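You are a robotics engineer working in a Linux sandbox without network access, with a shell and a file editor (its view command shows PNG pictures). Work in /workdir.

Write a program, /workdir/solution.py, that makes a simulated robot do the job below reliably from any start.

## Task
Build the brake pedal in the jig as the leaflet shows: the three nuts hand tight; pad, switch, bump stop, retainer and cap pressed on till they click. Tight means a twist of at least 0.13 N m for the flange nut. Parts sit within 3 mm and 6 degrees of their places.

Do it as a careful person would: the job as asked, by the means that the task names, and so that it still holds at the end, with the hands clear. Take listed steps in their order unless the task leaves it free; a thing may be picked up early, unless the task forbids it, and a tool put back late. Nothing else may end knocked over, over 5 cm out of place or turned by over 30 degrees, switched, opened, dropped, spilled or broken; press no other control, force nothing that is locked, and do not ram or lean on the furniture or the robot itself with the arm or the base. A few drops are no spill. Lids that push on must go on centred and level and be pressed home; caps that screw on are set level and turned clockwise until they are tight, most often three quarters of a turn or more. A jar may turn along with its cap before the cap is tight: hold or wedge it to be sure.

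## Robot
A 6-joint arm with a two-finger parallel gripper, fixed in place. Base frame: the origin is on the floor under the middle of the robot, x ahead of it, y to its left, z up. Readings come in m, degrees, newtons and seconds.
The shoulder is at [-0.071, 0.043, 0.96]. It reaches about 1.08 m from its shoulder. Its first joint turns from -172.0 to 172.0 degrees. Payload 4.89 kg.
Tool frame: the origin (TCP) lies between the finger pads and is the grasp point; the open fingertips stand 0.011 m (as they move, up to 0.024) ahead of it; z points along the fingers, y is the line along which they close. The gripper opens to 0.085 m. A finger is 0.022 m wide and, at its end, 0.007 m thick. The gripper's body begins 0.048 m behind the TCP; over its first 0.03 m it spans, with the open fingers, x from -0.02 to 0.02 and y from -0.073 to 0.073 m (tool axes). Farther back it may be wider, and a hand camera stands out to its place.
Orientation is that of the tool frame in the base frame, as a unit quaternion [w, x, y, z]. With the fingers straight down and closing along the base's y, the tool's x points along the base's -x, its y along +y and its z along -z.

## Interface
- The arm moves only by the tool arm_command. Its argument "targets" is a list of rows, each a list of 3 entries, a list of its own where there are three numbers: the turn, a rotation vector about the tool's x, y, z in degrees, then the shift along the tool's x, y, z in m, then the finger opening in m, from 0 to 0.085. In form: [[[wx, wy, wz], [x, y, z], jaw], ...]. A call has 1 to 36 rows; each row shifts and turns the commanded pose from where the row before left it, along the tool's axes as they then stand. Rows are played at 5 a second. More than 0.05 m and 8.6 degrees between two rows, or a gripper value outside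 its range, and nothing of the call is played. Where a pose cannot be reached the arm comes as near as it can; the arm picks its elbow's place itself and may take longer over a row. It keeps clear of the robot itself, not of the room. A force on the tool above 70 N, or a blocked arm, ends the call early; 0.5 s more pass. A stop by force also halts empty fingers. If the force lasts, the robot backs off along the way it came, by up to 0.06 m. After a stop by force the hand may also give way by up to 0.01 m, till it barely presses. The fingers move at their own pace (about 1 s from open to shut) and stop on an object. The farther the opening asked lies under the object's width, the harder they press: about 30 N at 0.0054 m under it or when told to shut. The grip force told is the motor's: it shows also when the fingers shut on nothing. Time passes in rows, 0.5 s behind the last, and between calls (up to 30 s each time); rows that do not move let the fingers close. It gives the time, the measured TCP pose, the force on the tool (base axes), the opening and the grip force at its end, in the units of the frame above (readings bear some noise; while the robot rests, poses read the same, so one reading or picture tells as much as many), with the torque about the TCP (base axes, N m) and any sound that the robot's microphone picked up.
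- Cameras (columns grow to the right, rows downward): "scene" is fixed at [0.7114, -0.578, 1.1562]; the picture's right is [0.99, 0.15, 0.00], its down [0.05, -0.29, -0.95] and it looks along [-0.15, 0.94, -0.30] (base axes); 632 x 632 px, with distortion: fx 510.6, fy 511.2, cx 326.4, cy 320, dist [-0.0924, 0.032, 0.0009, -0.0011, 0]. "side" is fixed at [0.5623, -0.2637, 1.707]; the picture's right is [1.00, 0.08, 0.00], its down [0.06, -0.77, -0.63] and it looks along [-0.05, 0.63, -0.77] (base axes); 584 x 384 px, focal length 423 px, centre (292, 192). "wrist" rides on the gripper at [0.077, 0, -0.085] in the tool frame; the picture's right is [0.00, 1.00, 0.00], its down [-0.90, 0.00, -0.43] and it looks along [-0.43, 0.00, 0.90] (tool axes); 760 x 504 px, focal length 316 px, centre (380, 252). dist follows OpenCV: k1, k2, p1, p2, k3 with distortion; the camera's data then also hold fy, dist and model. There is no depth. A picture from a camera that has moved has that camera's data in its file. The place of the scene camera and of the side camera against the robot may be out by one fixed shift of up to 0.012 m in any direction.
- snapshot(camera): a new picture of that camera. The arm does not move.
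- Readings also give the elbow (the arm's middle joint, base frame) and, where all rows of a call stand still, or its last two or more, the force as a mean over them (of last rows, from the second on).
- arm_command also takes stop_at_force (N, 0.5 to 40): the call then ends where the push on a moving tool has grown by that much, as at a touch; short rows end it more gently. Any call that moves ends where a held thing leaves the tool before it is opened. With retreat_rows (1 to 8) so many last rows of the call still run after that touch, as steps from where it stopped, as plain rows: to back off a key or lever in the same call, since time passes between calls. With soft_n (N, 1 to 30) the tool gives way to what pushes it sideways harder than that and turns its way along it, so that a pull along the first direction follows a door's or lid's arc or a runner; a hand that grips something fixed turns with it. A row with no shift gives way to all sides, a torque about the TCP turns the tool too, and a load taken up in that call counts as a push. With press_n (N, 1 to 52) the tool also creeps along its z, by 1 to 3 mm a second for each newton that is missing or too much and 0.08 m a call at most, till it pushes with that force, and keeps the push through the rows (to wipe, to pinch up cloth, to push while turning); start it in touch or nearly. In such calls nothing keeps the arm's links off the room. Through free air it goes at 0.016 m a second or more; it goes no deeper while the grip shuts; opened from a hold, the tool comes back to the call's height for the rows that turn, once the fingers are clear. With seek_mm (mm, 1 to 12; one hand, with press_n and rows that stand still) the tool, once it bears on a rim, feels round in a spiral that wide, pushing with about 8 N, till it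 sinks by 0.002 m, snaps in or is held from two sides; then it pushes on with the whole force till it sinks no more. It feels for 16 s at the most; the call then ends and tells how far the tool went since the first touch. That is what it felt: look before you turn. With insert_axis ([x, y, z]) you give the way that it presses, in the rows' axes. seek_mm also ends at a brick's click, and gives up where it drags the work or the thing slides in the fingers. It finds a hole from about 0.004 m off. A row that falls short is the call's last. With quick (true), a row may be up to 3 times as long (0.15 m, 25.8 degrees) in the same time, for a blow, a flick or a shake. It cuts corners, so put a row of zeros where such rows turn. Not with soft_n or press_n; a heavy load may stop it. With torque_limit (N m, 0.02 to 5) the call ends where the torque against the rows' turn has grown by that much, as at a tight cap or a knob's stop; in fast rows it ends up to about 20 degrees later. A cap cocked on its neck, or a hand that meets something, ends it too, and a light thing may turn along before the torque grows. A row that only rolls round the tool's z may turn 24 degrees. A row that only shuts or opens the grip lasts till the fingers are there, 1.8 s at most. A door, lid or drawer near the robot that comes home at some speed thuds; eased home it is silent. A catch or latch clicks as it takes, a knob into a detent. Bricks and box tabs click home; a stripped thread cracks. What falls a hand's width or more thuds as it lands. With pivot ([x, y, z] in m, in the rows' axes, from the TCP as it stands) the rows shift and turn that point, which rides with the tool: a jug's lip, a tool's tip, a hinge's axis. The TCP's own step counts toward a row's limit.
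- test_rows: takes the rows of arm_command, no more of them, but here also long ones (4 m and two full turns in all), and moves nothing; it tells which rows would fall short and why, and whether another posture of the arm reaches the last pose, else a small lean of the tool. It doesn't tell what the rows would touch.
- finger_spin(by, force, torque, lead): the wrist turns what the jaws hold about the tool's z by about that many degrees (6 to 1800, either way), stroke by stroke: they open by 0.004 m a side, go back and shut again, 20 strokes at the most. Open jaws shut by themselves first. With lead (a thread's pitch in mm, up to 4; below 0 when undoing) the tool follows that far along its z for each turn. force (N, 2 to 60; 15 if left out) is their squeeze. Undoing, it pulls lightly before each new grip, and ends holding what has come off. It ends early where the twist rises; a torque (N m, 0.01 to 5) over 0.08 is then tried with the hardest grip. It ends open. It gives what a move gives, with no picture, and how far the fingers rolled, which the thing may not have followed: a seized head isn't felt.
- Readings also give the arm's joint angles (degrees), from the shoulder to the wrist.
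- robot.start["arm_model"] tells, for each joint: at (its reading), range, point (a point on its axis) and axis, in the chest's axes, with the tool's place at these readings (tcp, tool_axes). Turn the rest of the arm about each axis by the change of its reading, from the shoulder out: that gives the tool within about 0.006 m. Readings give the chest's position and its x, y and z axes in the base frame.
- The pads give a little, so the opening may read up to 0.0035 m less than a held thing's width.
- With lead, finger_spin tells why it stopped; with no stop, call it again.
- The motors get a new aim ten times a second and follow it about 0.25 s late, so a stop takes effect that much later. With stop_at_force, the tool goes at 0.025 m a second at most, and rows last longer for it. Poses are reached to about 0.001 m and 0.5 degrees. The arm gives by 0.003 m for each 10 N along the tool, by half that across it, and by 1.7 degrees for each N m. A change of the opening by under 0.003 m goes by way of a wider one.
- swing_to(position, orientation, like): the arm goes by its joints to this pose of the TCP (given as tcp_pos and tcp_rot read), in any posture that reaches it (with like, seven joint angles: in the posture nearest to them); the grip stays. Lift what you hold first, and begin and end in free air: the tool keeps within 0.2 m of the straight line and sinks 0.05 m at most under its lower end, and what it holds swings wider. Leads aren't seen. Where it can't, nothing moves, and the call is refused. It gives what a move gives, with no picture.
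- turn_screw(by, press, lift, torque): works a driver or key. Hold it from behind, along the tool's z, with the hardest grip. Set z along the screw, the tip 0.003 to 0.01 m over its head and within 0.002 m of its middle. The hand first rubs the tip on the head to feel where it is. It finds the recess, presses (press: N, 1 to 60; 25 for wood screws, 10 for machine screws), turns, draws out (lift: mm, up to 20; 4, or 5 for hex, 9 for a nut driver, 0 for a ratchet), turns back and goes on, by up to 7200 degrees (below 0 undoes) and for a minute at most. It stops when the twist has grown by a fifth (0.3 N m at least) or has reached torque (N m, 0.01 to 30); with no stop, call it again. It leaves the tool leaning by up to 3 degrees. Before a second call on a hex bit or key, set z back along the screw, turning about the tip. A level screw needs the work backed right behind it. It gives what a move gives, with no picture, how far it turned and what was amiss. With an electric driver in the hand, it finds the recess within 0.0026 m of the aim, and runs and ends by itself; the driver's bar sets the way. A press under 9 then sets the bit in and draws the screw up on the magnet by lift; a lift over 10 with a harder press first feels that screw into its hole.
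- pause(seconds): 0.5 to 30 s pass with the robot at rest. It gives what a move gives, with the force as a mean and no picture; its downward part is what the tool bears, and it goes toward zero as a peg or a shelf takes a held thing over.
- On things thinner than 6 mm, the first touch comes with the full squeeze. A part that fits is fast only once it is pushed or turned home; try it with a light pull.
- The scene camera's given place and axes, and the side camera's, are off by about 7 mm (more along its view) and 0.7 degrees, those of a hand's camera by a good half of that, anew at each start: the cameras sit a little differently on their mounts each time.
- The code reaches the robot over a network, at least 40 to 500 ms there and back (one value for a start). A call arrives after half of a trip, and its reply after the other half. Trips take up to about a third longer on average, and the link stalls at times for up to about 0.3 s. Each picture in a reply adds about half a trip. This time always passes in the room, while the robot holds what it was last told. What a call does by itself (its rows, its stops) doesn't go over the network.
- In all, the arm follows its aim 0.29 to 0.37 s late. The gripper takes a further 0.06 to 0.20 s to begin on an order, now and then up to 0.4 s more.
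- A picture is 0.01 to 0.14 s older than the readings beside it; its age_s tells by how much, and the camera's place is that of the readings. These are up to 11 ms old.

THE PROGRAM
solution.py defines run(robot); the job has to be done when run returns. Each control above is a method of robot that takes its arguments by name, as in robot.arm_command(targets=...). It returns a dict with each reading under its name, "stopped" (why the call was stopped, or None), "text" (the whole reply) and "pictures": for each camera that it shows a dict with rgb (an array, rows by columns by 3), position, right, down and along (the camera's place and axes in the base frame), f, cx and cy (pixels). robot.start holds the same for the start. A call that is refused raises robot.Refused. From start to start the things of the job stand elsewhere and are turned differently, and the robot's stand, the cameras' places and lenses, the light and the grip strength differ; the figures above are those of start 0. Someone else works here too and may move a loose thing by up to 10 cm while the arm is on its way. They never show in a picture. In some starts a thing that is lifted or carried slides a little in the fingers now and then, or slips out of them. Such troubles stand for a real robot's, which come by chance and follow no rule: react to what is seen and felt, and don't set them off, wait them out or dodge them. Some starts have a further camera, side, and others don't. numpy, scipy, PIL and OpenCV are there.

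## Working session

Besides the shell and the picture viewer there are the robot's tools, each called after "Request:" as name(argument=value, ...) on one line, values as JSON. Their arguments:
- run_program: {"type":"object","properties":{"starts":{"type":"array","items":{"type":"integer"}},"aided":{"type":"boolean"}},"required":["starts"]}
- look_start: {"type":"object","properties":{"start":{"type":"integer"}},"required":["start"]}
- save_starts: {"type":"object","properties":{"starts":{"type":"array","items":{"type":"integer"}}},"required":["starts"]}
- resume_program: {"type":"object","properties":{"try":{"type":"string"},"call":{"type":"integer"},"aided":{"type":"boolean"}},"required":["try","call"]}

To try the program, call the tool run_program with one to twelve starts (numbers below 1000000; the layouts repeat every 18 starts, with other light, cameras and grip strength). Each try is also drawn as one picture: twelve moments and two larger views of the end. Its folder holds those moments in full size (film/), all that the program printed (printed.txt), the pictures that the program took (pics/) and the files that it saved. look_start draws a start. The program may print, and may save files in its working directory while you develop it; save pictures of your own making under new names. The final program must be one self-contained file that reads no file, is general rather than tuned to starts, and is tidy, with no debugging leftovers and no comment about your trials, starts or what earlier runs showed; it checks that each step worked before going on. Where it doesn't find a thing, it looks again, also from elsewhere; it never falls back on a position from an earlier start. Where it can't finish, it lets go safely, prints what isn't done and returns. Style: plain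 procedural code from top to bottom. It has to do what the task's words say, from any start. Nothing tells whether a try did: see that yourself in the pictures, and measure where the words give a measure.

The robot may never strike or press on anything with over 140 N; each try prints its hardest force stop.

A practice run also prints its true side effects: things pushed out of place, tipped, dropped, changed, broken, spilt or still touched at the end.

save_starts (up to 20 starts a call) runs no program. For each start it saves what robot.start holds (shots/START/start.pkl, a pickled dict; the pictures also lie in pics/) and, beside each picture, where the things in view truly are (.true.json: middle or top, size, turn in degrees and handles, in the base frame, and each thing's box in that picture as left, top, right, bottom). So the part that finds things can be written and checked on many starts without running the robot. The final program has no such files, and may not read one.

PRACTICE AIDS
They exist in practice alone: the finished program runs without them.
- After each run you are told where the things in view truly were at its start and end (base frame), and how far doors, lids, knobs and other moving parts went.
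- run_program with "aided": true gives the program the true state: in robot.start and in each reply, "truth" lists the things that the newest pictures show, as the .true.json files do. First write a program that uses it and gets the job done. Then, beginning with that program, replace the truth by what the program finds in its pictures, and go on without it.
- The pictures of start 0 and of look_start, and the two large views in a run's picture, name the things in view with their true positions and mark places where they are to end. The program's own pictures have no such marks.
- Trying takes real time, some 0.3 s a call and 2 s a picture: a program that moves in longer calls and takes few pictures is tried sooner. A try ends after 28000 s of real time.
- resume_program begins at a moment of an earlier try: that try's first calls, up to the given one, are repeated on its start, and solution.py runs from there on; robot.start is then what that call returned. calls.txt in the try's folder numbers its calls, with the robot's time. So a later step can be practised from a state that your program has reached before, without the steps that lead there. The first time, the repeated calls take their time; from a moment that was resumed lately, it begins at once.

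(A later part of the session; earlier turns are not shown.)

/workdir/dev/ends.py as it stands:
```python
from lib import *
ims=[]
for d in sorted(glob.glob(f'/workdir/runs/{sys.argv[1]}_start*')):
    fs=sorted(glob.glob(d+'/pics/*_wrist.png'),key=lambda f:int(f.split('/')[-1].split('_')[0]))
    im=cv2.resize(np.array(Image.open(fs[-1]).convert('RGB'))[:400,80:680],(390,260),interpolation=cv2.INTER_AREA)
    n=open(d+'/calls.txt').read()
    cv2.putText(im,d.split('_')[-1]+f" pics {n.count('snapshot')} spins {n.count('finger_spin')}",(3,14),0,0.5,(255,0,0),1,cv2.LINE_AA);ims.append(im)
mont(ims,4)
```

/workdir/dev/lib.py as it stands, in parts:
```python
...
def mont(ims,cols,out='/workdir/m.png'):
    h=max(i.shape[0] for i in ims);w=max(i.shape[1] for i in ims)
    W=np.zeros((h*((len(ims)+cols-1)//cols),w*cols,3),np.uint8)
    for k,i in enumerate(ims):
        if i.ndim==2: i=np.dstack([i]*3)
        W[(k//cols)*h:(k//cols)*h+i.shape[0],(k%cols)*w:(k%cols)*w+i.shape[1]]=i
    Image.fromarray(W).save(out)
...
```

View /workdir/m.png

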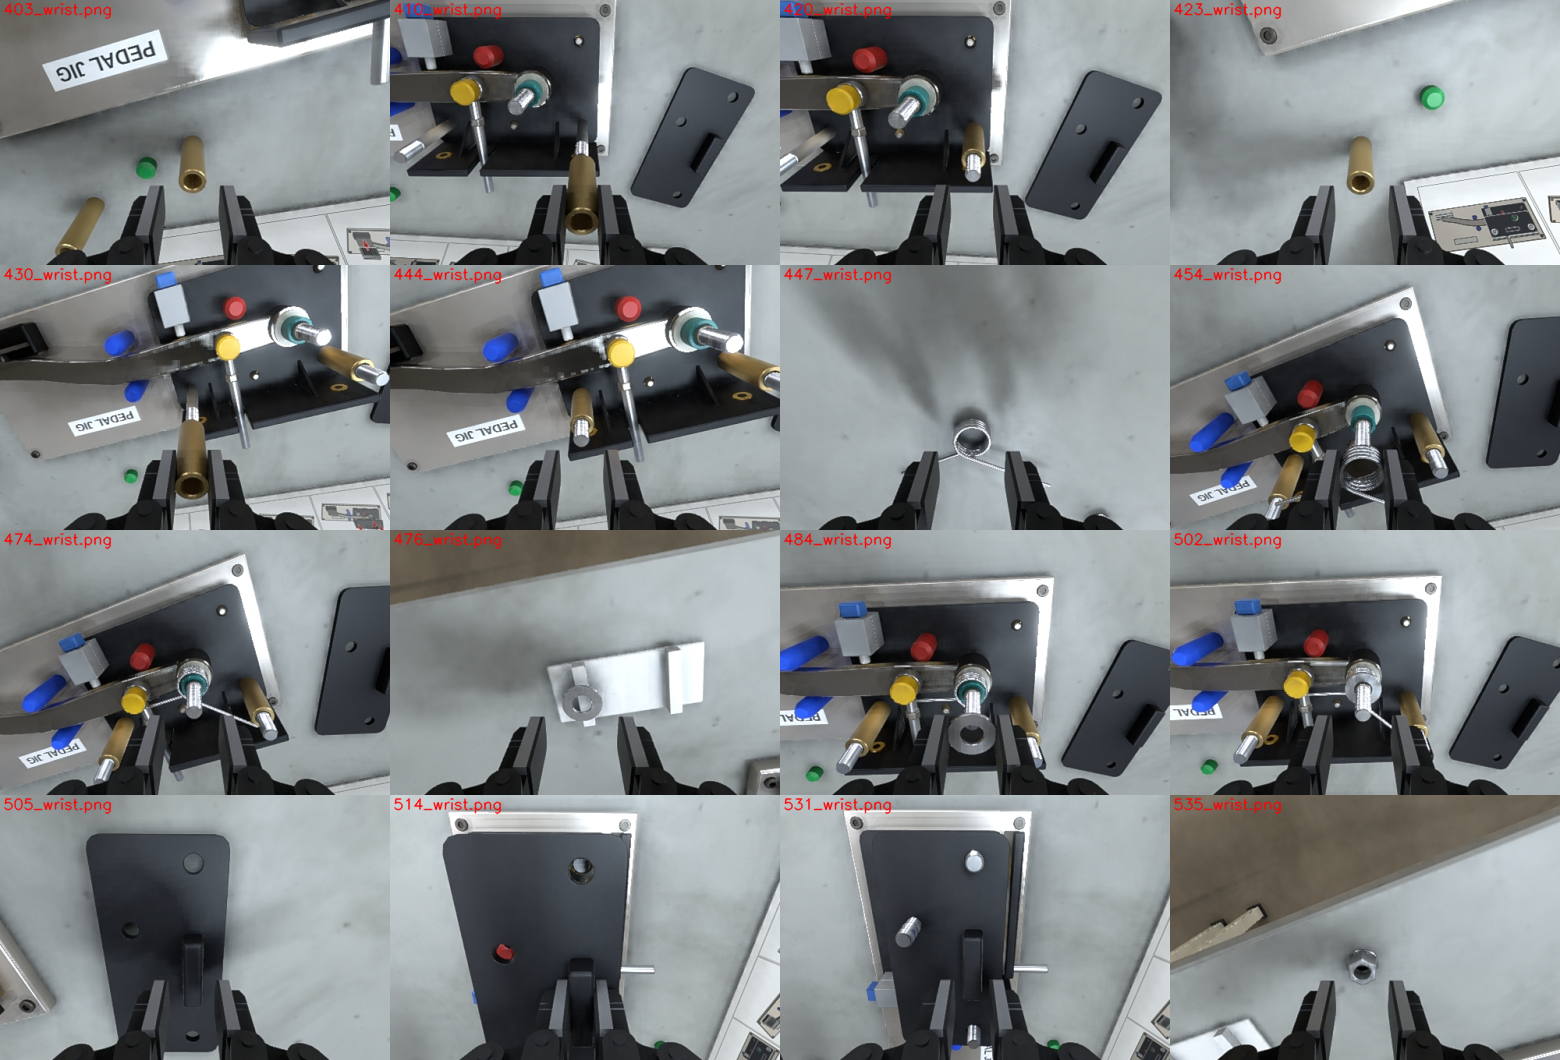

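View /workdir/runs/050_start79/film.png

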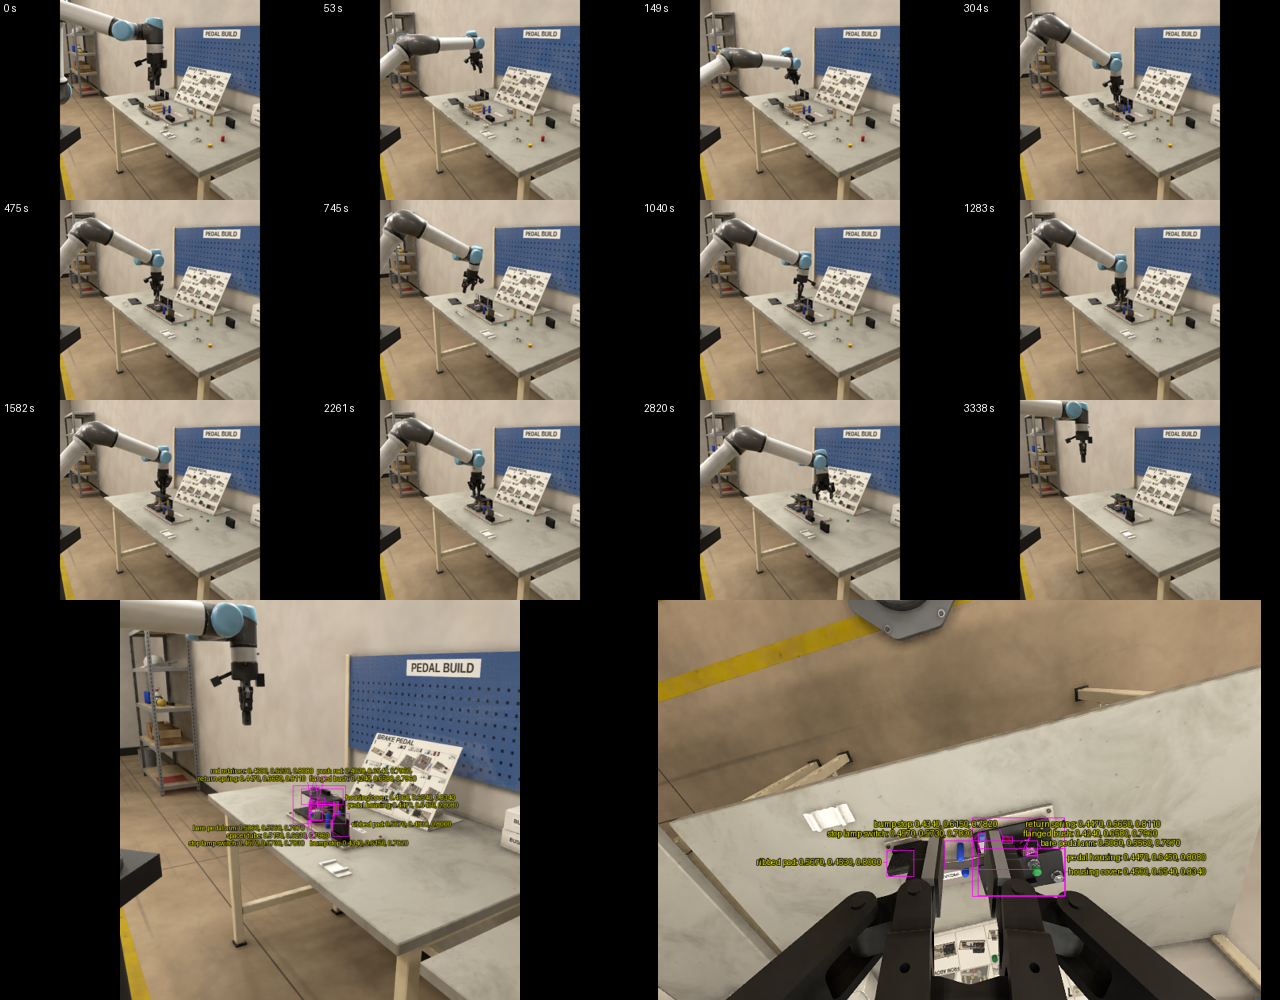

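```bash
cd /workdir && cmp solution.py runs/050_start79/solution.py && echo same; grep -n -i -E "truth|pickle|open\(|say\(|checkpoint|traceback|debug|TODO|NCALL|imwrite|earlier|trial|print\(" solution.py; echo; grep -n -E "#" solution.py | cut -c1-150; tail -20 solution.py
```

```text
same
500:        trial = pose(*centre, yaw) @ pose(*-centre) @ frame
501:        points, _, normals = seen_edges(view, solids, trial, others)
511:            best, best_score = pose(*shifts[scores.argmax()]) @ trial, float(scores.max())
1729:    def trial(start, handicap):
1734:        return [trial(pose(z=-length) @ frame, 0.05) for length in lengths]
1737:        return [trial(pads @ twist([0, 0, 0, *turn]) @ inv(pads) @ frame, 0.05) for turn in turns]
1740:    offers = [trial(expected, 0)] + slid(expected, (2.5, 5, 7.5, 10, 13, 16))
2068:            print(f"Beginning anew with the {job.name}: {mishap}.")
2087:        print("The pedal is built.")
2089:        print(f"Stopped: {trouble}. Not done: {', '.join(job.name for job in STEPS[done:])}.")
2093:        print(f"The hand may not be clear: {trouble}.")

16:# ---------------------------------------------------------------- poses
64:ALONG_Y = twist([0, 0, 0, -90, 0, 0])     # lays a solid's axis along y
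65:UPRIGHT = twist([0, 0, 0, 90, 0, 0])      # stands an outline up in the x-z plane
68:# ---------------------------------------------------------------- solids and their edges
70:GRAIN = 0.2      # cell size of the rasters that tell a solid's inside
71:SPACING = 1.5    # distance between the points that stand for an edge
231:# ---------------------------------------------------------------- the jig and the parts
232:# Each model stands on z = 0 and is turned as in the finished pedal, whose x runs along the arm.
297:# ---------------------------------------------------------------- the hand
299:CAMERA = pose(77, 0, -85) @ twist([0, 0, 0, 0, -25.48, 0]) @ pose(yaw=90)    # in the tool's frame
300:DOWN = twist([0, 0, 0, 0, 180, 0])                                           # fingers down, closing along y
325:# ---------------------------------------------------------------- pictures
327:UNIT = 2 ** 14    # a view keeps its layers as 16-bit numbers, in which this stands for 1
351:    # Edge directions as doubled angles, so that clutter cancels out; all clear edges count alike.
516:# ---------------------------------------------------------------- moving the arm
518:SHOULDER = np.array([60.0, 0.0, 960.0])    # where the arm's first two axes meet
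682:# ---------------------------------------------------------------- finding the jig
684:BENCH = 740.0    # about where the bench top is; the views of the jig tell it exactly
685:LEVEL = (20, 20, 0.01, 0.01, 0.01, 10)    # how a thing that stands on the bench may be off
686:ASLANT = (10, 10, 10, 15, 15, 15)         # and one that leans on something
760:# ---------------------------------------------------------------- finding the parts
781:# Colours are given against the bench's: the log of brightness, of red over green and of blue over green.
802:LARGE = 50    # a part that reaches farther than this from its middle is a large one
803:CELL = 2.0    # of the map of the bench, which lies in the jig's frame
946:# ---------------------------------------------------------------- room for the hand
950:CLEAR_HEIGHT = 128    # above the bench: higher than the finished pedal
951:BENCH_FRONT = -215    # in the jig's frame, as is the back of the bench with its boxes
1057:# ---------------------------------------------------------------- taking hold of a part
1062:LEANS = {"housing": ANY_LEAN, "washer": [0], "nut": [0], "rod": [10]}    # for fitting a part, if not STEEP
1064:# Ways to hold each kind, best first: x, y, height of the fingertips, width, and the lines along which they may close.
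1084:# Where to hold the long parts when they stand on edge, and how thick they are there.
1354:        if 50 < tilt_of(place) < 135:    # leave room for the grip that is to right it
1410:# ---------------------------------------------------------------- the survey
1680:# ---------------------------------------------------------------- putting a part in its place
1870:# ---------------------------------------------------------------- the steps
1872:THREAD_PITCH, THREAD_LENGTH = 1.5, 9.0    # the length is that over which a nut has to be screwed
    """Puts down what the hand still holds and takes the hand well clear of the work."""
    free_hand(rig)
    polar = to_polar(rig.tool)
    move(rig, pose(z=40) @ rig.tool, from_polar([480, polar[1], 1120, 0, 0, polar[5]]))


def run(robot):
    rig, done = make_rig(robot), 0
    try:
        prepare(rig)
        for job in STEPS:
            do_step(rig, job)
            done += 1
        print("The pedal is built.")
    except Exception as trouble:
        print(f"Stopped: {trouble}. Not done: {', '.join(job.name for job in STEPS[done:])}.")
    try:
        withdraw(rig)
    except Exception as trouble:
        print(f"The hand may not be clear: {trouble}.")
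```

Request:
run_program(starts=[80,81,82,83,84,85,86,87,88,89,90,91], aided=false)

```text
start 80: the program ran to its end; ended at 2106 s after 772 calls; force stops 0; side effects: none; picture: runs/051_start80/film.png
truly, at the start (base frame, m): pedal housing middle [0.273, 0.828, 0.786], turned 140.0 degrees; bare pedal arm middle [0.256, 0.41, 0.763], turned -36.0 degrees; thrust washer middle [0.464, 0.18, 0.752], turned -50.0 degrees; flanged bush middle [0.585, 0.127, 0.748], turned -135.0 degrees; spacer tube middle [0.501, 0.253, 0.768], turned 16.0 degrees; thrust washer middle [0.507, 0.147, 0.753], turned -47.0 degrees; flanged bush middle [0.601, 0.221, 0.748], turned -46.0 degrees; spacer tube middle [0.687, 0.194, 0.768], turned 112.0 degrees; push rod middle [0.105, 0.612, 0.745], turned -120.0 degrees; spring sleeve middle [0.549, 0.061, 0.748], turned 45.0 degrees; return spring middle [0.775, 0.385, 0.747], turned -127.0 degrees; housing cover middle [0.201, 0.684, 0.751], turned -43.0 degrees; ribbed pad middle [0.871, 0.338, 0.765], turned -65.0 degrees; rod retainer middle [0.748, 0.246, 0.746], turned -152.0 degrees; bump stop middle [0.381, 0.258, 0.754], turned -180.0 degrees; stop lamp switch middle [0.668, 0.039, 0.755], turned 13.0 degrees
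truly, at the end (base frame, m): pedal housing middle [0.341, 0.539, 0.808], turned -45.0 degrees; bare pedal arm middle [0.401, 0.449, 0.797], turned -45.0 degrees; flanged bush middle [0.318, 0.551, 0.778], turned -101.0 degrees; spacer tube middle [0.318, 0.608, 0.796], turned 40.0 degrees; thrust washer middle [0.318, 0.552, 0.82], turned -41.0 degrees; flanged bush middle [0.318, 0.551, 0.796], turned -9.0 degrees; spacer tube middle [0.408, 0.516, 0.796], turned 136.0 degrees; push rod middle [0.386, 0.548, 0.796], turned -46.0 degrees; spring sleeve middle [0.318, 0.552, 0.812], turned 109.0 degrees; return spring middle [0.34, 0.559, 0.811], turned -45.0 degrees; housing cover middle [0.35, 0.548, 0.834], turned -45.0 degrees; ribbed pad middle [0.462, 0.347, 0.8], turned -46.0 degrees; rod retainer middle [0.354, 0.517, 0.808], turned -38.0 degrees; bump stop middle [0.327, 0.509, 0.782], turned -150.0 degrees; stop lamp switch middle [0.35, 0.467, 0.783], turned -45.0 degrees; shaft cap middle [0.318, 0.551, 0.851], turned 170.0 degrees
Beginning anew with the spacer: the spacer slipped out of the fingers.
The pedal is built.

start 81: the program ran to its end; ended at 1787 s after 620 calls; force stops 0; side effects: none; picture: runs/051_start81/film.png
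truly, at the start (base frame, m): pedal housing middle [0.397, 0.915, 0.786], turned -136.0 degrees; bare pedal arm middle [0.37, 0.458, 0.763], turned -43.0 degrees; thrust washer middle [0.534, 0.258, 0.753], turned -45.0 degrees; flanged bush middle [0.727, 0.468, 0.748], turned 65.0 degrees; spacer tube middle [0.594, 0.309, 0.768], turned -46.0 degrees; thrust washer middle [0.576, 0.222, 0.753], turned -47.0 degrees; flanged bush middle [0.646, 0.336, 0.748], turned -50.0 degrees; spacer tube middle [0.778, 0.502, 0.768], turned 127.0 degrees; push rod middle [0.166, 0.649, 0.745], turned -126.0 degrees; spring sleeve middle [0.791, 0.372, 0.748], turned -84.0 degrees; return spring middle [0.765, 0.205, 0.747], turned -109.0 degrees; housing cover middle [0.254, 0.806, 0.751], turned -54.0 degrees; ribbed pad middle [0.694, 0.581, 0.765], turned 128.0 degrees; rod retainer middle [0.616, 0.24, 0.746], turned -118.0 degrees; bump stop middle [0.685, 0.13, 0.754], turned -6.0 degrees; stop lamp switch middle [0.643, 0.187, 0.755], turned -97.0 degrees
truly, at the end (base frame, m): pedal housing middle [0.412, 0.61, 0.808], turned -45.0 degrees; bare pedal arm middle [0.47, 0.519, 0.797], turned -45.0 degrees; thrust washer middle [0.388, 0.622, 0.769], turned -26.0 degrees; flanged bush middle [0.389, 0.622, 0.778], turned 97.0 degrees; spacer tube middle [0.388, 0.678, 0.796], turned -18.0 degrees; thrust washer middle [0.389, 0.622, 0.82], turned -29.0 degrees; flanged bush middle [0.389, 0.622, 0.796], turned -19.0 degrees; spacer tube middle [0.478, 0.588, 0.796], turned 142.0 degrees; push rod middle [0.456, 0.618, 0.796], turned -45.0 degrees; spring sleeve middle [0.389, 0.622, 0.812], turned -55.0 degrees; return spring middle [0.411, 0.629, 0.811],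 turned -46.0 degrees; housing cover middle [0.42, 0.618, 0.834], turned -45.0 degrees; ribbed pad middle [0.531, 0.416, 0.8], turned -46.0 degrees; rod retainer middle [0.424, 0.587, 0.808], turned -72.0 degrees; bump stop middle [0.398, 0.579, 0.782], turned 39.0 degrees; stop lamp switch middle [0.421, 0.537, 0.783], turned -45.0 degrees
The pedal is built.

start 82: the program ran to its end; ended at 1829 s after 602 calls; force stops 0; side effects: none; picture: runs/051_start82/film.png
truly, at the start (base frame, m): pedal housing middle [0.3, 0.716, 0.786], turned 132.0 degrees; bare pedal arm middle [0.328, 0.363, 0.763], turned -45.0 degrees; thrust washer middle [0.498, 0.152, 0.753], turned -45.0 degrees; flanged bush middle [0.544, 0.183, 0.748], turned -41.0 degrees; spacer tube middle [0.578, 0.048, 0.768], turned -2.0 degrees; thrust washer middle [0.533, 0.108, 0.753], turned -36.0 degrees; flanged bush middle [0.595, 0.156, 0.748], turned -38.0 degrees; spacer tube middle [0.667, 0.353, 0.768], turned 27.0 degrees; push rod middle [0.133, 0.511, 0.745], turned -141.0 degrees; spring sleeve middle [0.655, 0.003, 0.748], turned 118.0 degrees; return spring middle [0.645, 0.238, 0.747], turned -39.0 degrees; housing cover middle [0.159, 0.591, 0.751], turned -48.0 degrees; ribbed pad middle [0.885, 0.195, 0.765], turned 134.0 degrees; rod retainer middle [0.441, 0.178, 0.746], turned -163.0 degrees; bump stop middle [0.46, 0.241, 0.754], turned -138.0 degrees; stop lamp switch middle [0.723, 0.135, 0.755], turned 96.0 degrees
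truly, at the end (base frame, m): pedal housing middle [0.376, 0.504, 0.808], turned -45.0 degrees; bare pedal arm middle [0.437, 0.413, 0.797], turned -44.0 degrees; thrust washer middle [0.354, 0.516, 0.769], turned -21.0 degrees; flanged bush middle [0.353, 0.516, 0.778], turned -9.0 degrees; spacer tube middle [0.443, 0.481, 0.796], turned 49.0 degrees; thrust washer middle [0.354, 0.516, 0.82], turned -30.0 degrees; flanged bush middle [0.354, 0.516, 0.796], turned -2.0 degrees; spacer tube middle [0.352, 0.571, 0.796], turned 37.0 degrees; push rod middle [0.421, 0.513, 0.796], turned -44.0 degrees; spring sleeve middle [0.354, 0.516, 0.812], turned 170.0 degrees; return spring middle [0.376, 0.523, 0.811], turned -46.0 degrees; housing cover middle [0.385, 0.512, 0.834], turned -45.0 degrees; ribbed pad middle [0.498, 0.311, 0.8], turned -46.0 degrees; rod retainer middle [0.39, 0.48, 0.808], turned -155.0 degrees; bump stop middle [0.363, 0.473, 0.782], turned -100.0 degrees; stop lamp switch middle [0.386, 0.431, 0.783], turned -45.0 degrees
The pedal is built.

start 83: the program ran to its end; ended at 1831 s after 686 calls; force stops 0; side effects: none; picture: runs/051_start83/film.png
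truly, at the start (base frame, m): 
truly, at the end (base frame, m): pedal housing middle [0.412, 0.61, 0.808], turned -45.0 degrees; bare pedal arm middle [0.471, 0.52, 0.797], turned -44.0 degrees; thrust washer middle [0.388, 0.623, 0.769], turned -13.0 degrees; flanged bush middle [0.389, 0.622, 0.778], turned -144.0 degrees; spacer tube middle [0.479, 0.587, 0.796], turned -171.0 degrees; thrust washer middle [0.389, 0.623, 0.82], turned -34.0 degrees; flanged bush middle [0.389, 0.622, 0.796], turned -44.0 degrees; spacer tube middle [0.389, 0.679, 0.796], turned 120.0 degrees; push rod middle [0.456, 0.619, 0.796], turned -45.0 degrees; spring sleeve middle [0.389, 0.622, 0.812], turned 62.0 degrees; return spring middle [0.412, 0.629, 0.811], turned -46.0 degrees; housing cover middle [0.42, 0.619, 0.834], turned -45.0 degrees; ribbed pad middle [0.533, 0.418, 0.8], turned -45.0 degrees; rod retainer middle [0.424, 0.587, 0.808], turned -162.0 degrees; bump stop middle [0.398, 0.58, 0.782], turned -179.0 degrees; stop lamp switch middle [0.421, 0.538, 0.783], turned -44.0 degrees
Beginning anew with the lower bush: the lower bush slipped out of the fingers.
The pedal is built.

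start 84: the program ran to its end; ended at 1580 s after 553 calls; force stops 0; side effects: none; picture: runs/051_start84/film.png
truly, at the start (base frame, m): pedal housing middle [0.475, 0.725, 0.786], turned -122.0 degrees; bare pedal arm middle [0.468, 0.359, 0.763], turned -46.0 degrees; thrust washer middle [0.64, 0.144, 0.752], turned -45.0 degrees; flanged bush middle [0.596, 0.232, 0.748], turned -143.0 degrees; spacer tube middle [0.723, 0.48, 0.768], turned -15.0 degrees; thrust washer middle [0.681, 0.111, 0.753], turned -45.0 degrees; flanged bush middle [0.742, 0.195, 0.748], turned -30.0 degrees; spacer tube middle [0.699, 0.224, 0.768], turned 160.0 degrees; push rod middle [0.215, 0.642, 0.745], turned -118.0 degrees; spring sleeve middle [0.763, 0.079, 0.748], turned 106.0 degrees; return spring middle [0.919, 0.105, 0.747], turned -59.0 degrees; housing cover middle [0.287, 0.807, 0.751], turned -44.0 degrees; ribbed pad middle [0.881, 0.002, 0.765], turned 177.0 degrees; rod retainer middle [0.848, 0.36, 0.746], turned -118.0 degrees; bump stop middle [0.851, 0.23, 0.754], turned -124.0 degrees; stop lamp switch middle [0.77, 0.297, 0.755], turned -159.0 degrees
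truly, at the end (base frame, m): pedal housing middle [0.518, 0.504, 0.808], turned -45.0 degrees; bare pedal arm middle [0.578, 0.414, 0.797], turned -44.0 degrees; thrust washer middle [0.495, 0.516, 0.769], turned 63.0 degrees; flanged bush middle [0.494, 0.516, 0.778], turned -111.0 degrees; spacer tube middle [0.494, 0.573, 0.796], turned 0.0 degrees; thrust washer middle [0.495, 0.516, 0.82], turned -44.0 degrees; flanged bush middle [0.495, 0.516, 0.796], turned -8.0 degrees; spacer tube middle [0.584, 0.481, 0.796], turned -177.0 degrees; push rod middle [0.562, 0.513, 0.796], turned -46.0 degrees; spring sleeve middle [0.495, 0.516, 0.812], turned 136.0 degrees; return spring middle [0.517, 0.523, 0.811], turned -45.0 degrees; housing cover middle [0.526, 0.512, 0.834], turned -45.0 degrees; ribbed pad middle [0.639, 0.312, 0.8], turned -45.0 degrees; rod retainer middle [0.531, 0.481, 0.808], turned 171.0 degrees; bump stop middle [0.504, 0.473, 0.782], turned 11.0 degrees; stop lamp switch middle [0.527, 0.431, 0.783], turned -44.0 degrees
The pedal is built.

start 85: the program ran to its end; ended at 2449 s after 828 calls; force stops 0; side effects: none; picture: runs/051_start85/film.png
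truly, at the start (base frame, m): 
truly, at the end (base frame, m): pedal housing middle [0.412, 0.539, 0.808], turned -45.0 degrees; bare pedal arm middle [0.471, 0.449, 0.797], turned -45.0 degrees; thrust washer middle [0.389, 0.552, 0.769], turned -48.0 degrees; flanged bush middle [0.389, 0.551, 0.778], turned 64.0 degrees; spacer tube middle [0.388, 0.608, 0.796], turned -87.0 degrees; thrust washer middle [0.389, 0.552, 0.82], turned -27.0 degrees; flanged bush middle [0.389, 0.552, 0.796], turned 27.0 degrees; spacer tube middle [0.479, 0.518, 0.796], turned 58.0 degrees; push rod middle [0.456, 0.548, 0.796], turned -44.0 degrees; spring sleeve middle [0.389, 0.552, 0.812], turned 63.0 degrees; return spring middle [0.411, 0.559, 0.811], turned -45.0 degrees; housing cover middle [0.42, 0.548, 0.834], turned -45.0 degrees; ribbed pad middle [0.532, 0.346, 0.8], turned -45.0 degrees; rod retainer middle [0.424, 0.516, 0.808], turned 110.0 degrees; bump stop middle [0.398, 0.509, 0.782], turned -23.0 degrees; stop lamp switch middle [0.422, 0.467, 0.783], turned -45.0 degrees
The pedal is built.

start 86: the program ran to its end; ended at 1685 s after 629 calls; force stops 0; side effects: none; picture: runs/051_start86/film.png
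truly, at the start (base frame, m): pedal housing middle [0.575, 0.672, 0.786], turned -45.0 degrees; bare pedal arm middle [0.314, 0.488, 0.763], turned -40.0 degrees; thrust washer middle [0.538, 0.266, 0.753], turned -43.0 degrees; flanged bush middle [0.614, 0.165, 0.748], turned 89.0 degrees; spacer tube middle [0.711, 0.511, 0.768], turned -59.0 degrees; thrust washer middle [0.575, 0.217, 0.753], turned -45.0 degrees; flanged bush middle [0.648, 0.261, 0.748], turned -40.0 degrees; spacer tube middle [0.673, 0.549, 0.768], turned 101.0 degrees; push rod middle [0.118, 0.694, 0.745], turned -167.0 degrees; spring sleeve middle [0.715, 0.277, 0.748], turned -120.0 degrees; return spring middle [0.714, 0.081, 0.747], turned -18.0 degrees; housing cover middle [0.255, 0.744, 0.751], turned -29.0 degrees; ribbed pad middle [0.833, 0.555, 0.765], turned 178.0 degrees; rod retainer middle [0.547, 0.318, 0.746], turned -174.0 degrees; bump stop middle [0.887, 0.491, 0.754], turned 67.0 degrees; stop lamp switch middle [0.799, 0.437, 0.755], turned 16.0 degrees
truly, at the end (base frame, m): pedal housing middle [0.412, 0.61, 0.808], turned -45.0 degrees; bare pedal arm middle [0.47, 0.519, 0.797], turned -45.0 degrees; thrust washer middle [0.388, 0.622, 0.769], turned -51.0 degrees; flanged bush middle [0.389, 0.622, 0.778], turned 140.0 degrees; spacer tube middle [0.478, 0.588, 0.796], turned -44.0 degrees; thrust washer middle [0.389, 0.623, 0.82], turned -28.0 degrees; flanged bush middle [0.389, 0.622, 0.796], turned -5.0 degrees; spacer tube middle [0.388, 0.678, 0.796], turned 140.0 degrees; push rod middle [0.456, 0.618, 0.796], turned -45.0 degrees; spring sleeve middle [0.389, 0.623, 0.812], turned -81.0 degrees; return spring middle [0.411, 0.629, 0.811],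 turned -45.0 degrees; housing cover middle [0.42, 0.619, 0.834], turned -45.0 degrees; ribbed pad middle [0.531, 0.416, 0.8], turned -45.0 degrees; rod retainer middle [0.424, 0.587, 0.808], turned 133.0 degrees; bump stop middle [0.398, 0.58, 0.782], turned 76.0 degrees; stop lamp switch middle [0.421, 0.538, 0.783], turned -45.0 degrees
The pedal is built.

start 87: the program ran to its end; ended at 1995 s after 683 calls; force stops 0; side effects: none; picture: runs/051_start87/film.png
truly, at the start (base frame, m): pedal housing middle [0.465, 0.853, 0.786], turned -50.0 degrees; bare pedal arm middle [0.441, 0.41, 0.763], turned -41.0 degrees; thrust washer middle [0.64, 0.223, 0.753], turned -45.0 degrees; flanged bush middle [0.815, 0.261, 0.748], turned 62.0 degrees; spacer tube middle [0.851, 0.226, 0.768], turned -122.0 degrees; thrust washer middle [0.682, 0.185, 0.753], turned -54.0 degrees; flanged bush middle [0.711, 0.302, 0.748], turned -37.0 degrees; spacer tube middle [0.797, 0.192, 0.768], turned -93.0 degrees; push rod middle [0.236, 0.624, 0.745], turned -100.0 degrees; spring sleeve middle [0.776, 0.093, 0.748], turned -120.0 degrees; return spring middle [1.005, 0.368, 0.747], turned -63.0 degrees; housing cover middle [0.322, 0.731, 0.751], turned 122.0 degrees; ribbed pad middle [0.766, 0.534, 0.765], turned 96.0 degrees; rod retainer middle [0.713, 0.364, 0.746], turned 147.0 degrees; bump stop middle [0.929, 0.294, 0.754], turned -83.0 degrees; stop lamp switch middle [0.821, 0.429, 0.755], turned -132.0 degrees
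truly, at the end (base frame, m): pedal housing middle [0.518, 0.575, 0.808], turned -45.0 degrees; bare pedal arm middle [0.578, 0.485, 0.797], turned -44.0 degrees; thrust washer middle [0.495, 0.587, 0.769], turned -31.0 degrees; flanged bush middle [0.495, 0.587, 0.778], turned 64.0 degrees; spacer tube middle [0.584, 0.552, 0.796], turned -93.0 degrees; thrust washer middle [0.495, 0.587, 0.82], turned -58.0 degrees; flanged bush middle [0.495, 0.587, 0.796], turned -8.0 degrees; spacer tube middle [0.494, 0.643, 0.796], turned -48.0 degrees; push rod middle [0.563, 0.583, 0.796], turned -45.0 degrees; spring sleeve middle [0.495, 0.587, 0.812], turned -80.0 degrees; return spring middle [0.517, 0.594, 0.811], turned -45.0 degrees; housing cover middle [0.526, 0.583, 0.834], turned -45.0 degrees; ribbed pad middle [0.64, 0.383, 0.8], turned -44.0 degrees; rod retainer middle [0.531, 0.552, 0.808], turned 155.0 degrees; bump stop middle [0.504, 0.544, 0.782], turned -53.0 degrees; stop lamp switch middle [0.527, 0.502, 0.783], turned -45.0 degrees
Beginning anew with the arm: the arm slipped out of the fingers.
Beginning anew with the rod: the rod slipped out of the fingers.
Beginning anew with the cover: the cover slipped out of the fingers.
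The pedal is built.

start 88: the program ran to its end; ended at 1522 s after 576 calls; force stops 0; side effects: none; picture: runs/051_start88/film.png
truly, at the start (base frame, m): pedal housing middle [0.371, 0.865, 0.786], turned -110.0 degrees; bare pedal arm middle [0.412, 0.481, 0.763], turned -19.0 degrees; thrust washer middle [0.573, 0.295, 0.753], turned -50.0 degrees; flanged bush middle [0.674, 0.242, 0.748], turned -159.0 degrees; spacer tube middle [0.608, 0.396, 0.768], turned -115.0 degrees; thrust washer middle [0.614, 0.25, 0.753], turned -39.0 degrees; flanged bush middle [0.701, 0.359, 0.748], turned -69.0 degrees; spacer tube middle [0.929, 0.466, 0.768], turned 82.0 degrees; push rod middle [0.191, 0.649, 0.745], turned -137.0 degrees; spring sleeve middle [0.708, 0.172, 0.748], turned 37.0 degrees; return spring middle [0.773, 0.549, 0.747], turned -48.0 degrees; housing cover middle [0.256, 0.728, 0.751], turned -35.0 degrees; ribbed pad middle [0.897, 0.52, 0.765], turned -146.0 degrees; rod retainer middle [0.534, 0.344, 0.746], turned 36.0 degrees; bump stop middle [0.827, 0.435, 0.754], turned -147.0 degrees; stop lamp switch middle [0.862, 0.245, 0.755], turned -129.0 degrees
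truly, at the end (base frame, m): pedal housing middle [0.447, 0.645, 0.808], turned -45.0 degrees; bare pedal arm middle [0.505, 0.555, 0.797], turned -45.0 degrees; thrust washer middle [0.424, 0.658, 0.769], turned -13.0 degrees; flanged bush middle [0.424, 0.658, 0.778], turned -27.0 degrees; spacer tube middle [0.423, 0.714, 0.796], turned -79.0 degrees; thrust washer middle [0.424, 0.658, 0.82], turned -29.0 degrees; flanged bush middle [0.424, 0.658, 0.796], turned -43.0 degrees; spacer tube middle [0.514, 0.624, 0.796], turned -93.0 degrees; push rod middle [0.491, 0.654, 0.796], turned -46.0 degrees; spring sleeve middle [0.424, 0.658, 0.812], turned 90.0 degrees; return spring middle [0.447, 0.665, 0.811], turned -47.0 degrees; housing cover middle [0.456, 0.654, 0.834], turned -45.0 degrees; ribbed pad middle [0.565, 0.451, 0.8], turned -45.0 degrees; rod retainer middle [0.459, 0.622, 0.808], turned -24.0 degrees; bump stop middle [0.434, 0.615, 0.782], turned -117.0 degrees; stop lamp switch middle [0.457, 0.573, 0.783], turned -45.0 degrees
The pedal is built.

start 89: the program ran to its end; ended at 1690 s after 650 calls; force stops 0; side effects: none; picture: runs/051_start89/film.png
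truly, at the start (base frame, m): pedal housing middle [0.354, 0.71, 0.786], turned 41.0 degrees; bare pedal arm middle [0.298, 0.344, 0.763], turned -53.0 degrees; thrust washer middle [0.531, 0.125, 0.751], turned -50.0 degrees; flanged bush middle [0.781, 0.183, 0.748], turned 32.0 degrees; spacer tube middle [0.671, 0.038, 0.768], turned -167.0 degrees; thrust washer middle [0.563, 0.091, 0.745], turned -42.0 degrees; flanged bush middle [0.521, 0.184, 0.748], turned -36.0 degrees; spacer tube middle [0.684, 0.148, 0.768], turned -99.0 degrees; push rod middle [0.13, 0.514, 0.745], turned -143.0 degrees; spring sleeve middle [0.637, 0.139, 0.748], turned 96.0 degrees; return spring middle [0.824, 0.354, 0.747], turned -15.0 degrees; housing cover middle [0.188, 0.6, 0.751], turned -52.0 degrees; ribbed pad middle [0.735, -0.096, 0.765], turned 151.0 degrees; rod retainer middle [0.649, 0.255, 0.746], turned -119.0 degrees; bump stop middle [0.649, 0.087, 0.754], turned -10.0 degrees; stop lamp switch middle [0.571, 0.009, 0.755], turned 147.0 degrees
truly, at the end (base frame, m): pedal housing middle [0.412, 0.468, 0.808], turned -45.0 degrees; bare pedal arm middle [0.471, 0.378, 0.797], turned -45.0 degrees; thrust washer middle [0.389, 0.481, 0.769], turned 56.0 degrees; flanged bush middle [0.389, 0.48, 0.778], turned 66.0 degrees; spacer tube middle [0.478, 0.446, 0.796], turned -118.0 degrees; thrust washer middle [0.389, 0.481, 0.82], turned 54.0 degrees; flanged bush middle [0.389, 0.481, 0.796], turned -9.0 degrees; spacer tube middle [0.388, 0.537, 0.796], turned -54.0 degrees; push rod middle [0.457, 0.477, 0.796], turned -46.0 degrees; spring sleeve middle [0.389, 0.481, 0.812], turned 138.0 degrees; return spring middle [0.411, 0.487, 0.811], turned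 -45.0 degrees; housing cover middle [0.42, 0.477, 0.834], turned -45.0 degrees; ribbed pad middle [0.532, 0.275, 0.8], turned -45.0 degrees; rod retainer middle [0.425, 0.445, 0.808], turned -111.0 degrees; bump stop middle [0.398, 0.438, 0.782], turned 50.0 degrees; stop lamp switch middle [0.421, 0.396, 0.783], turned -46.0 degrees
Beginning anew with the lower bush: the lower bush slipped out of the fingers.
The pedal is built.

start 90: the program ran to its end; ended at 1966 s after 752 calls; force stops 0; side effects: none; picture: runs/051_start90/film.png
truly, at the start (base frame, m): pedal housing middle [0.414, 0.863, 0.786], turned 121.0 degrees; bare pedal arm middle [0.433, 0.414, 0.763], turned -39.0 degrees; thrust washer middle [0.633, 0.215, 0.753], turned -43.0 degrees; flanged bush middle [0.77, 0.19, 0.748], turned 48.0 degrees; spacer tube middle [0.935, 0.369, 0.768], turned -79.0 degrees; thrust washer middle [0.681, 0.182, 0.753], turned -45.0 degrees; flanged bush middle [0.786, 0.247, 0.748], turned -53.0 degrees; spacer tube middle [0.84, 0.285, 0.768], turned -38.0 degrees; push rod middle [0.214, 0.629, 0.745], turned -120.0 degrees; spring sleeve middle [0.69, 0.13, 0.748], turned 46.0 degrees; return spring middle [0.712, 0.348, 0.748], turned -4.0 degrees; housing cover middle [0.285, 0.704, 0.751], turned -32.0 degrees; ribbed pad middle [0.903, 0.249, 0.765], turned 122.0 degrees; rod retainer middle [0.744, 0.222, 0.746], turned -158.0 degrees; bump stop middle [0.772, 0.524, 0.754], turned 81.0 degrees; stop lamp switch middle [0.708, 0.568, 0.755], turned 72.0 degrees
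truly, at the end (base frame, m): pedal housing middle [0.518, 0.574, 0.808], turned -45.0 degrees; bare pedal arm middle [0.578, 0.484, 0.797], turned -45.0 degrees; thrust washer middle [0.495, 0.587, 0.769], turned -115.0 degrees; flanged bush middle [0.495, 0.586, 0.778], turned 71.0 degrees; spacer tube middle [0.585, 0.552, 0.796], turned 75.0 degrees; thrust washer middle [0.495, 0.587, 0.82], turned -34.0 degrees; flanged bush middle [0.495, 0.587, 0.796], turned -23.0 degrees; spacer tube middle [0.494, 0.643, 0.796], turned -6.0 degrees; push rod middle [0.562, 0.584, 0.796], turned -44.0 degrees; spring sleeve middle [0.495, 0.587, 0.812], turned 133.0 degrees; return spring middle [0.518, 0.593, 0.811], turned -45.0 degrees; housing cover middle [0.527, 0.583, 0.834], turned -45.0 degrees; ribbed pad middle [0.638, 0.381, 0.8], turned -46.0 degrees; rod retainer middle [0.531, 0.551, 0.808], turned -151.0 degrees; bump stop middle [0.505, 0.544, 0.782], turned 103.0 degrees; stop lamp switch middle [0.528, 0.502, 0.783], turned -45.0 degrees
Beginning anew with the rod: the rod slipped out of the fingers.
Beginning anew with the spacer: the spacer slipped out of the fingers.
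The pedal is built.

start 91: the program ran to its end; ended at 1910 s after 705 calls; force stops 0; side effects: none; picture: runs/051_start91/film.png
truly, at the start (base frame, m): pedal housing middle [0.389, 0.993, 0.786], turned 132.0 degrees; bare pedal arm middle [0.323, 0.549, 0.763], turned -49.0 degrees; thrust washer middle [0.567, 0.288, 0.753], turned -37.0 degrees; flanged bush middle [0.986, 0.456, 0.748], turned -44.0 degrees; spacer tube middle [0.447, 0.421, 0.768], turned -116.0 degrees; thrust washer middle [0.61, 0.253, 0.753], turned -45.0 degrees; flanged bush middle [0.774, 0.336, 0.748], turned -26.0 degrees; spacer tube middle [0.777, 0.271, 0.768], turned 58.0 degrees; push rod middle [0.169, 0.804, 0.745], turned -165.0 degrees; spring sleeve middle [0.623, 0.7, 0.748], turned 75.0 degrees; return spring middle [0.832, 0.439, 0.747], turned 86.0 degrees; housing cover middle [0.238, 0.91, 0.751], turned -72.0 degrees; ribbed pad middle [0.837, 0.581, 0.765], turned 129.0 degrees; rod retainer middle [0.656, 0.309, 0.746], turned 44.0 degrees; bump stop middle [0.633, 0.351, 0.754], turned -170.0 degrees; stop lamp switch middle [0.736, 0.587, 0.755], turned -129.0 degrees
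truly, at the end (base frame, m): pedal housing middle [0.447, 0.645, 0.808], turned -45.0 degrees; bare pedal arm middle [0.506, 0.555, 0.797], turned -45.0 degrees; thrust washer middle [0.424, 0.657, 0.769], turned -32.0 degrees; flanged bush middle [0.424, 0.657, 0.778], turned -68.0 degrees; spacer tube middle [0.424, 0.714, 0.796], turned -99.0 degrees; thrust washer middle [0.424, 0.658, 0.82], turned -25.0 degrees; flanged bush middle [0.424, 0.658, 0.796], turned -8.0 degrees; spacer tube middle [0.513, 0.622, 0.796], turned 94.0 degrees; push rod middle [0.492, 0.654, 0.796], turned -46.0 degrees; spring sleeve middle [0.424, 0.658, 0.812], turned 86.0 degrees; return spring middle [0.446, 0.664, 0.811], turned -45.0 degrees; housing cover middle [0.455, 0.654, 0.834], turned -45.0 degrees; ribbed pad middle [0.567, 0.453, 0.8], turned -44.0 degrees; rod retainer middle [0.459, 0.623, 0.808], turned -158.0 degrees; bump stop middle [0.433, 0.615, 0.782], turned -139.0 degrees; stop lamp switch middle [0.456, 0.573, 0.783], turned -45.0 degrees
The pedal is built.
```

```bash
cd /workdir/dev; python ends.py 051; cmp ../solution.py ../runs/051_start91/solution.py && echo same; grep -c slipped ../runs/05[01]_*/printed.txt; grep -h -v -E "slipped|is built" ../runs/05[01]_*/printed.txt
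```

```text
same
../runs/050_start68/printed.txt:1
../runs/050_start69/printed.txt:0
../runs/050_start70/printed.txt:0
../runs/050_start71/printed.txt:0
../runs/050_start72/printed.txt:1
../runs/050_start73/printed.txt:1
../runs/050_start74/printed.txt:0
../runs/050_start75/printed.txt:0
../runs/050_start76/printed.txt:0
../runs/050_start77/printed.txt:3
../runs/050_start78/printed.txt:0
../runs/050_start79/printed.txt:4
../runs/051_start80/printed.txt:1
../runs/051_start81/printed.txt:0
../runs/051_start82/printed.txt:0
../runs/051_start83/printed.txt:1
../runs/051_start84/printed.txt:0
../runs/051_start85/printed.txt:0
../runs/051_start86/printed.txt:0
../runs/051_start87/printed.txt:3
../runs/051_start88/printed.txt:0
../runs/051_start89/printed.txt:1
../runs/051_start90/printed.txt:2
../runs/051_start91/printed.txt:0
```

View /workdir/m.png

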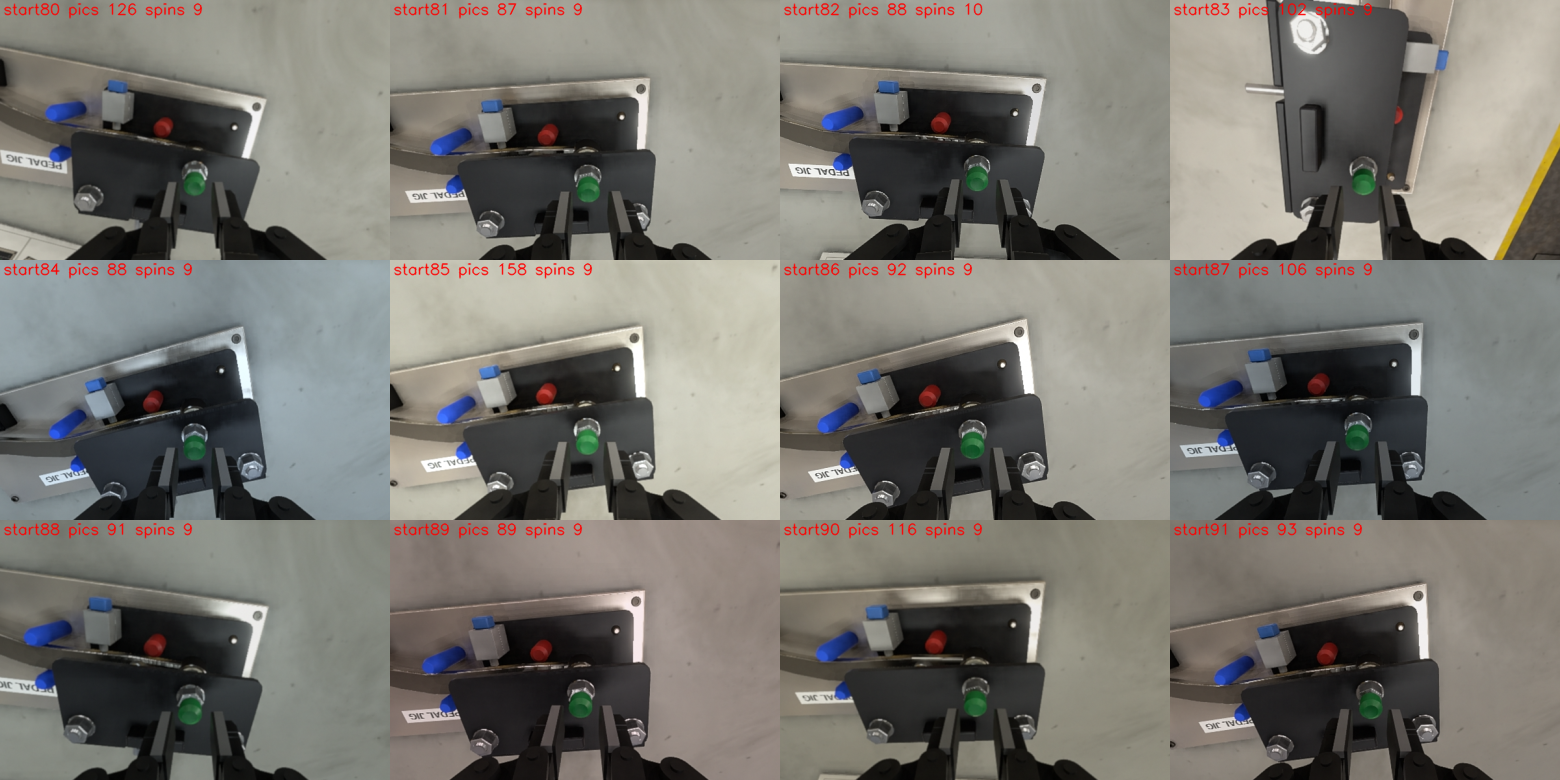

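```bash
cd /workdir/dev && grep -n spin ../runs/051_start82/calls.txt; python - <<'E'
from lib import *
import pickle
out=[]
for d in sorted(glob.glob('/workdir/runs/0[2-4]*_start*')):
    ts=sorted(glob.glob(d+'/t[0-9]*.pkl'))
    if not ts: continue
    t=pickle.load(open(ts[-1],'rb'))
    if not t: continue
    by={x['name']:x for x in t} if isinstance(t,list) else t
    if 'ribbed pad' in by and 'pedal housing' in by:
        if not out: print(by['ribbed pad'],by['pedal housing'])
        out.append((d,by))
print(len(out))
pickle.dump(out,open('/tmp/endtruth.pkl','wb'))
d='/workdir/runs/051_start82'
fs=sorted(glob.glob(d+'/pics/*_wrist.png'),key=lambda f:int(f.split('/')[-1].split('_')[0]))
ims=[]
for f in fs[-12:]:
    im=np.array(Image.open(f).convert('RGB'))[60:400,130:630].copy()
    cv2.putText(im,f.split('/')[-1],(3,14),0,0.5,(255,0,0),1,cv2.LINE_AA);ims.append(im)
mont(ims,3)
E
sed -n 231,296p ../solution.py | grep -n -i -E "JIG|POST|ARM" | cut -c1-220
```

```text
494:494 1062.3 s finger_spin
495:495 1124.7 s finger_spin
496:496 1198.2 s finger_spin
516:516 1299.6 s finger_spin
517:517 1362.7 s finger_spin
518:518 1433.7 s finger_spin
519:519 1478.6 s finger_spin
539:539 1580.6 s finger_spin
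540:540 1643.0 s finger_spin
541:541 1707.9 s finger_spin
{'name': 'ribbed pad', 'centre': [0.866, 0.222, 0.748], 'size': [0.068, 0.017, 0.05], 'yaw': -36.0, 'tilt': 90, 'foot_top_z': [0.74, 0.757]} {'name': 'pedal housing', 'centre': [0.377, 0.504, 0.808], 'size': [0.16, 0.121, 0.092], 'yaw': -45.0, 'tilt': 0, 'foot_top_z': [0.762, 0.853]}
48
1:# ---------------------------------------------------------------- the jig and the parts
2:# Each model stands on z = 0 and is turned as in the finished pedal, whose x runs along the arm.
5:PEG, BLADE, ARM_PIN = (37, -23.1), (83.1, -37), (50, 0)
6:JIG_PINS = [(-37, -35), (27, 41.1)]
9:JIG = ([box(-68.4, 298.7, -69.1, 83.5, 0, 12, spacing=4), box(213.7, 279, -58, -31.2, 12, 31.8, spacing=2.5)]
11:       + [pin(4, RAIL_TOP, 33, 2.6, 4, pose(*at)) for at in JIG_PINS]
15:HOUSING = ([slab(rectangle(-55, 105, -52.8, 61.3, 8), 0, 6, [(*at, 4.35) for at in JIG_PINS], spacing=2.5),
27:ARM_OUTLINE = [(12, -10), (60, -11.7), (120, -10.3), (150, -11.4), (180, -18.7), (210, -29.1), (256, -38.7),
29:ARM = [tube(9.35, 14.9, 0, 25.7), slab(ARM_OUTLINE, 8.8, 17, spacing=3), pin(4, 17, 36.8, 2.4, 2.6, pose(*ARM_PIN)),
```

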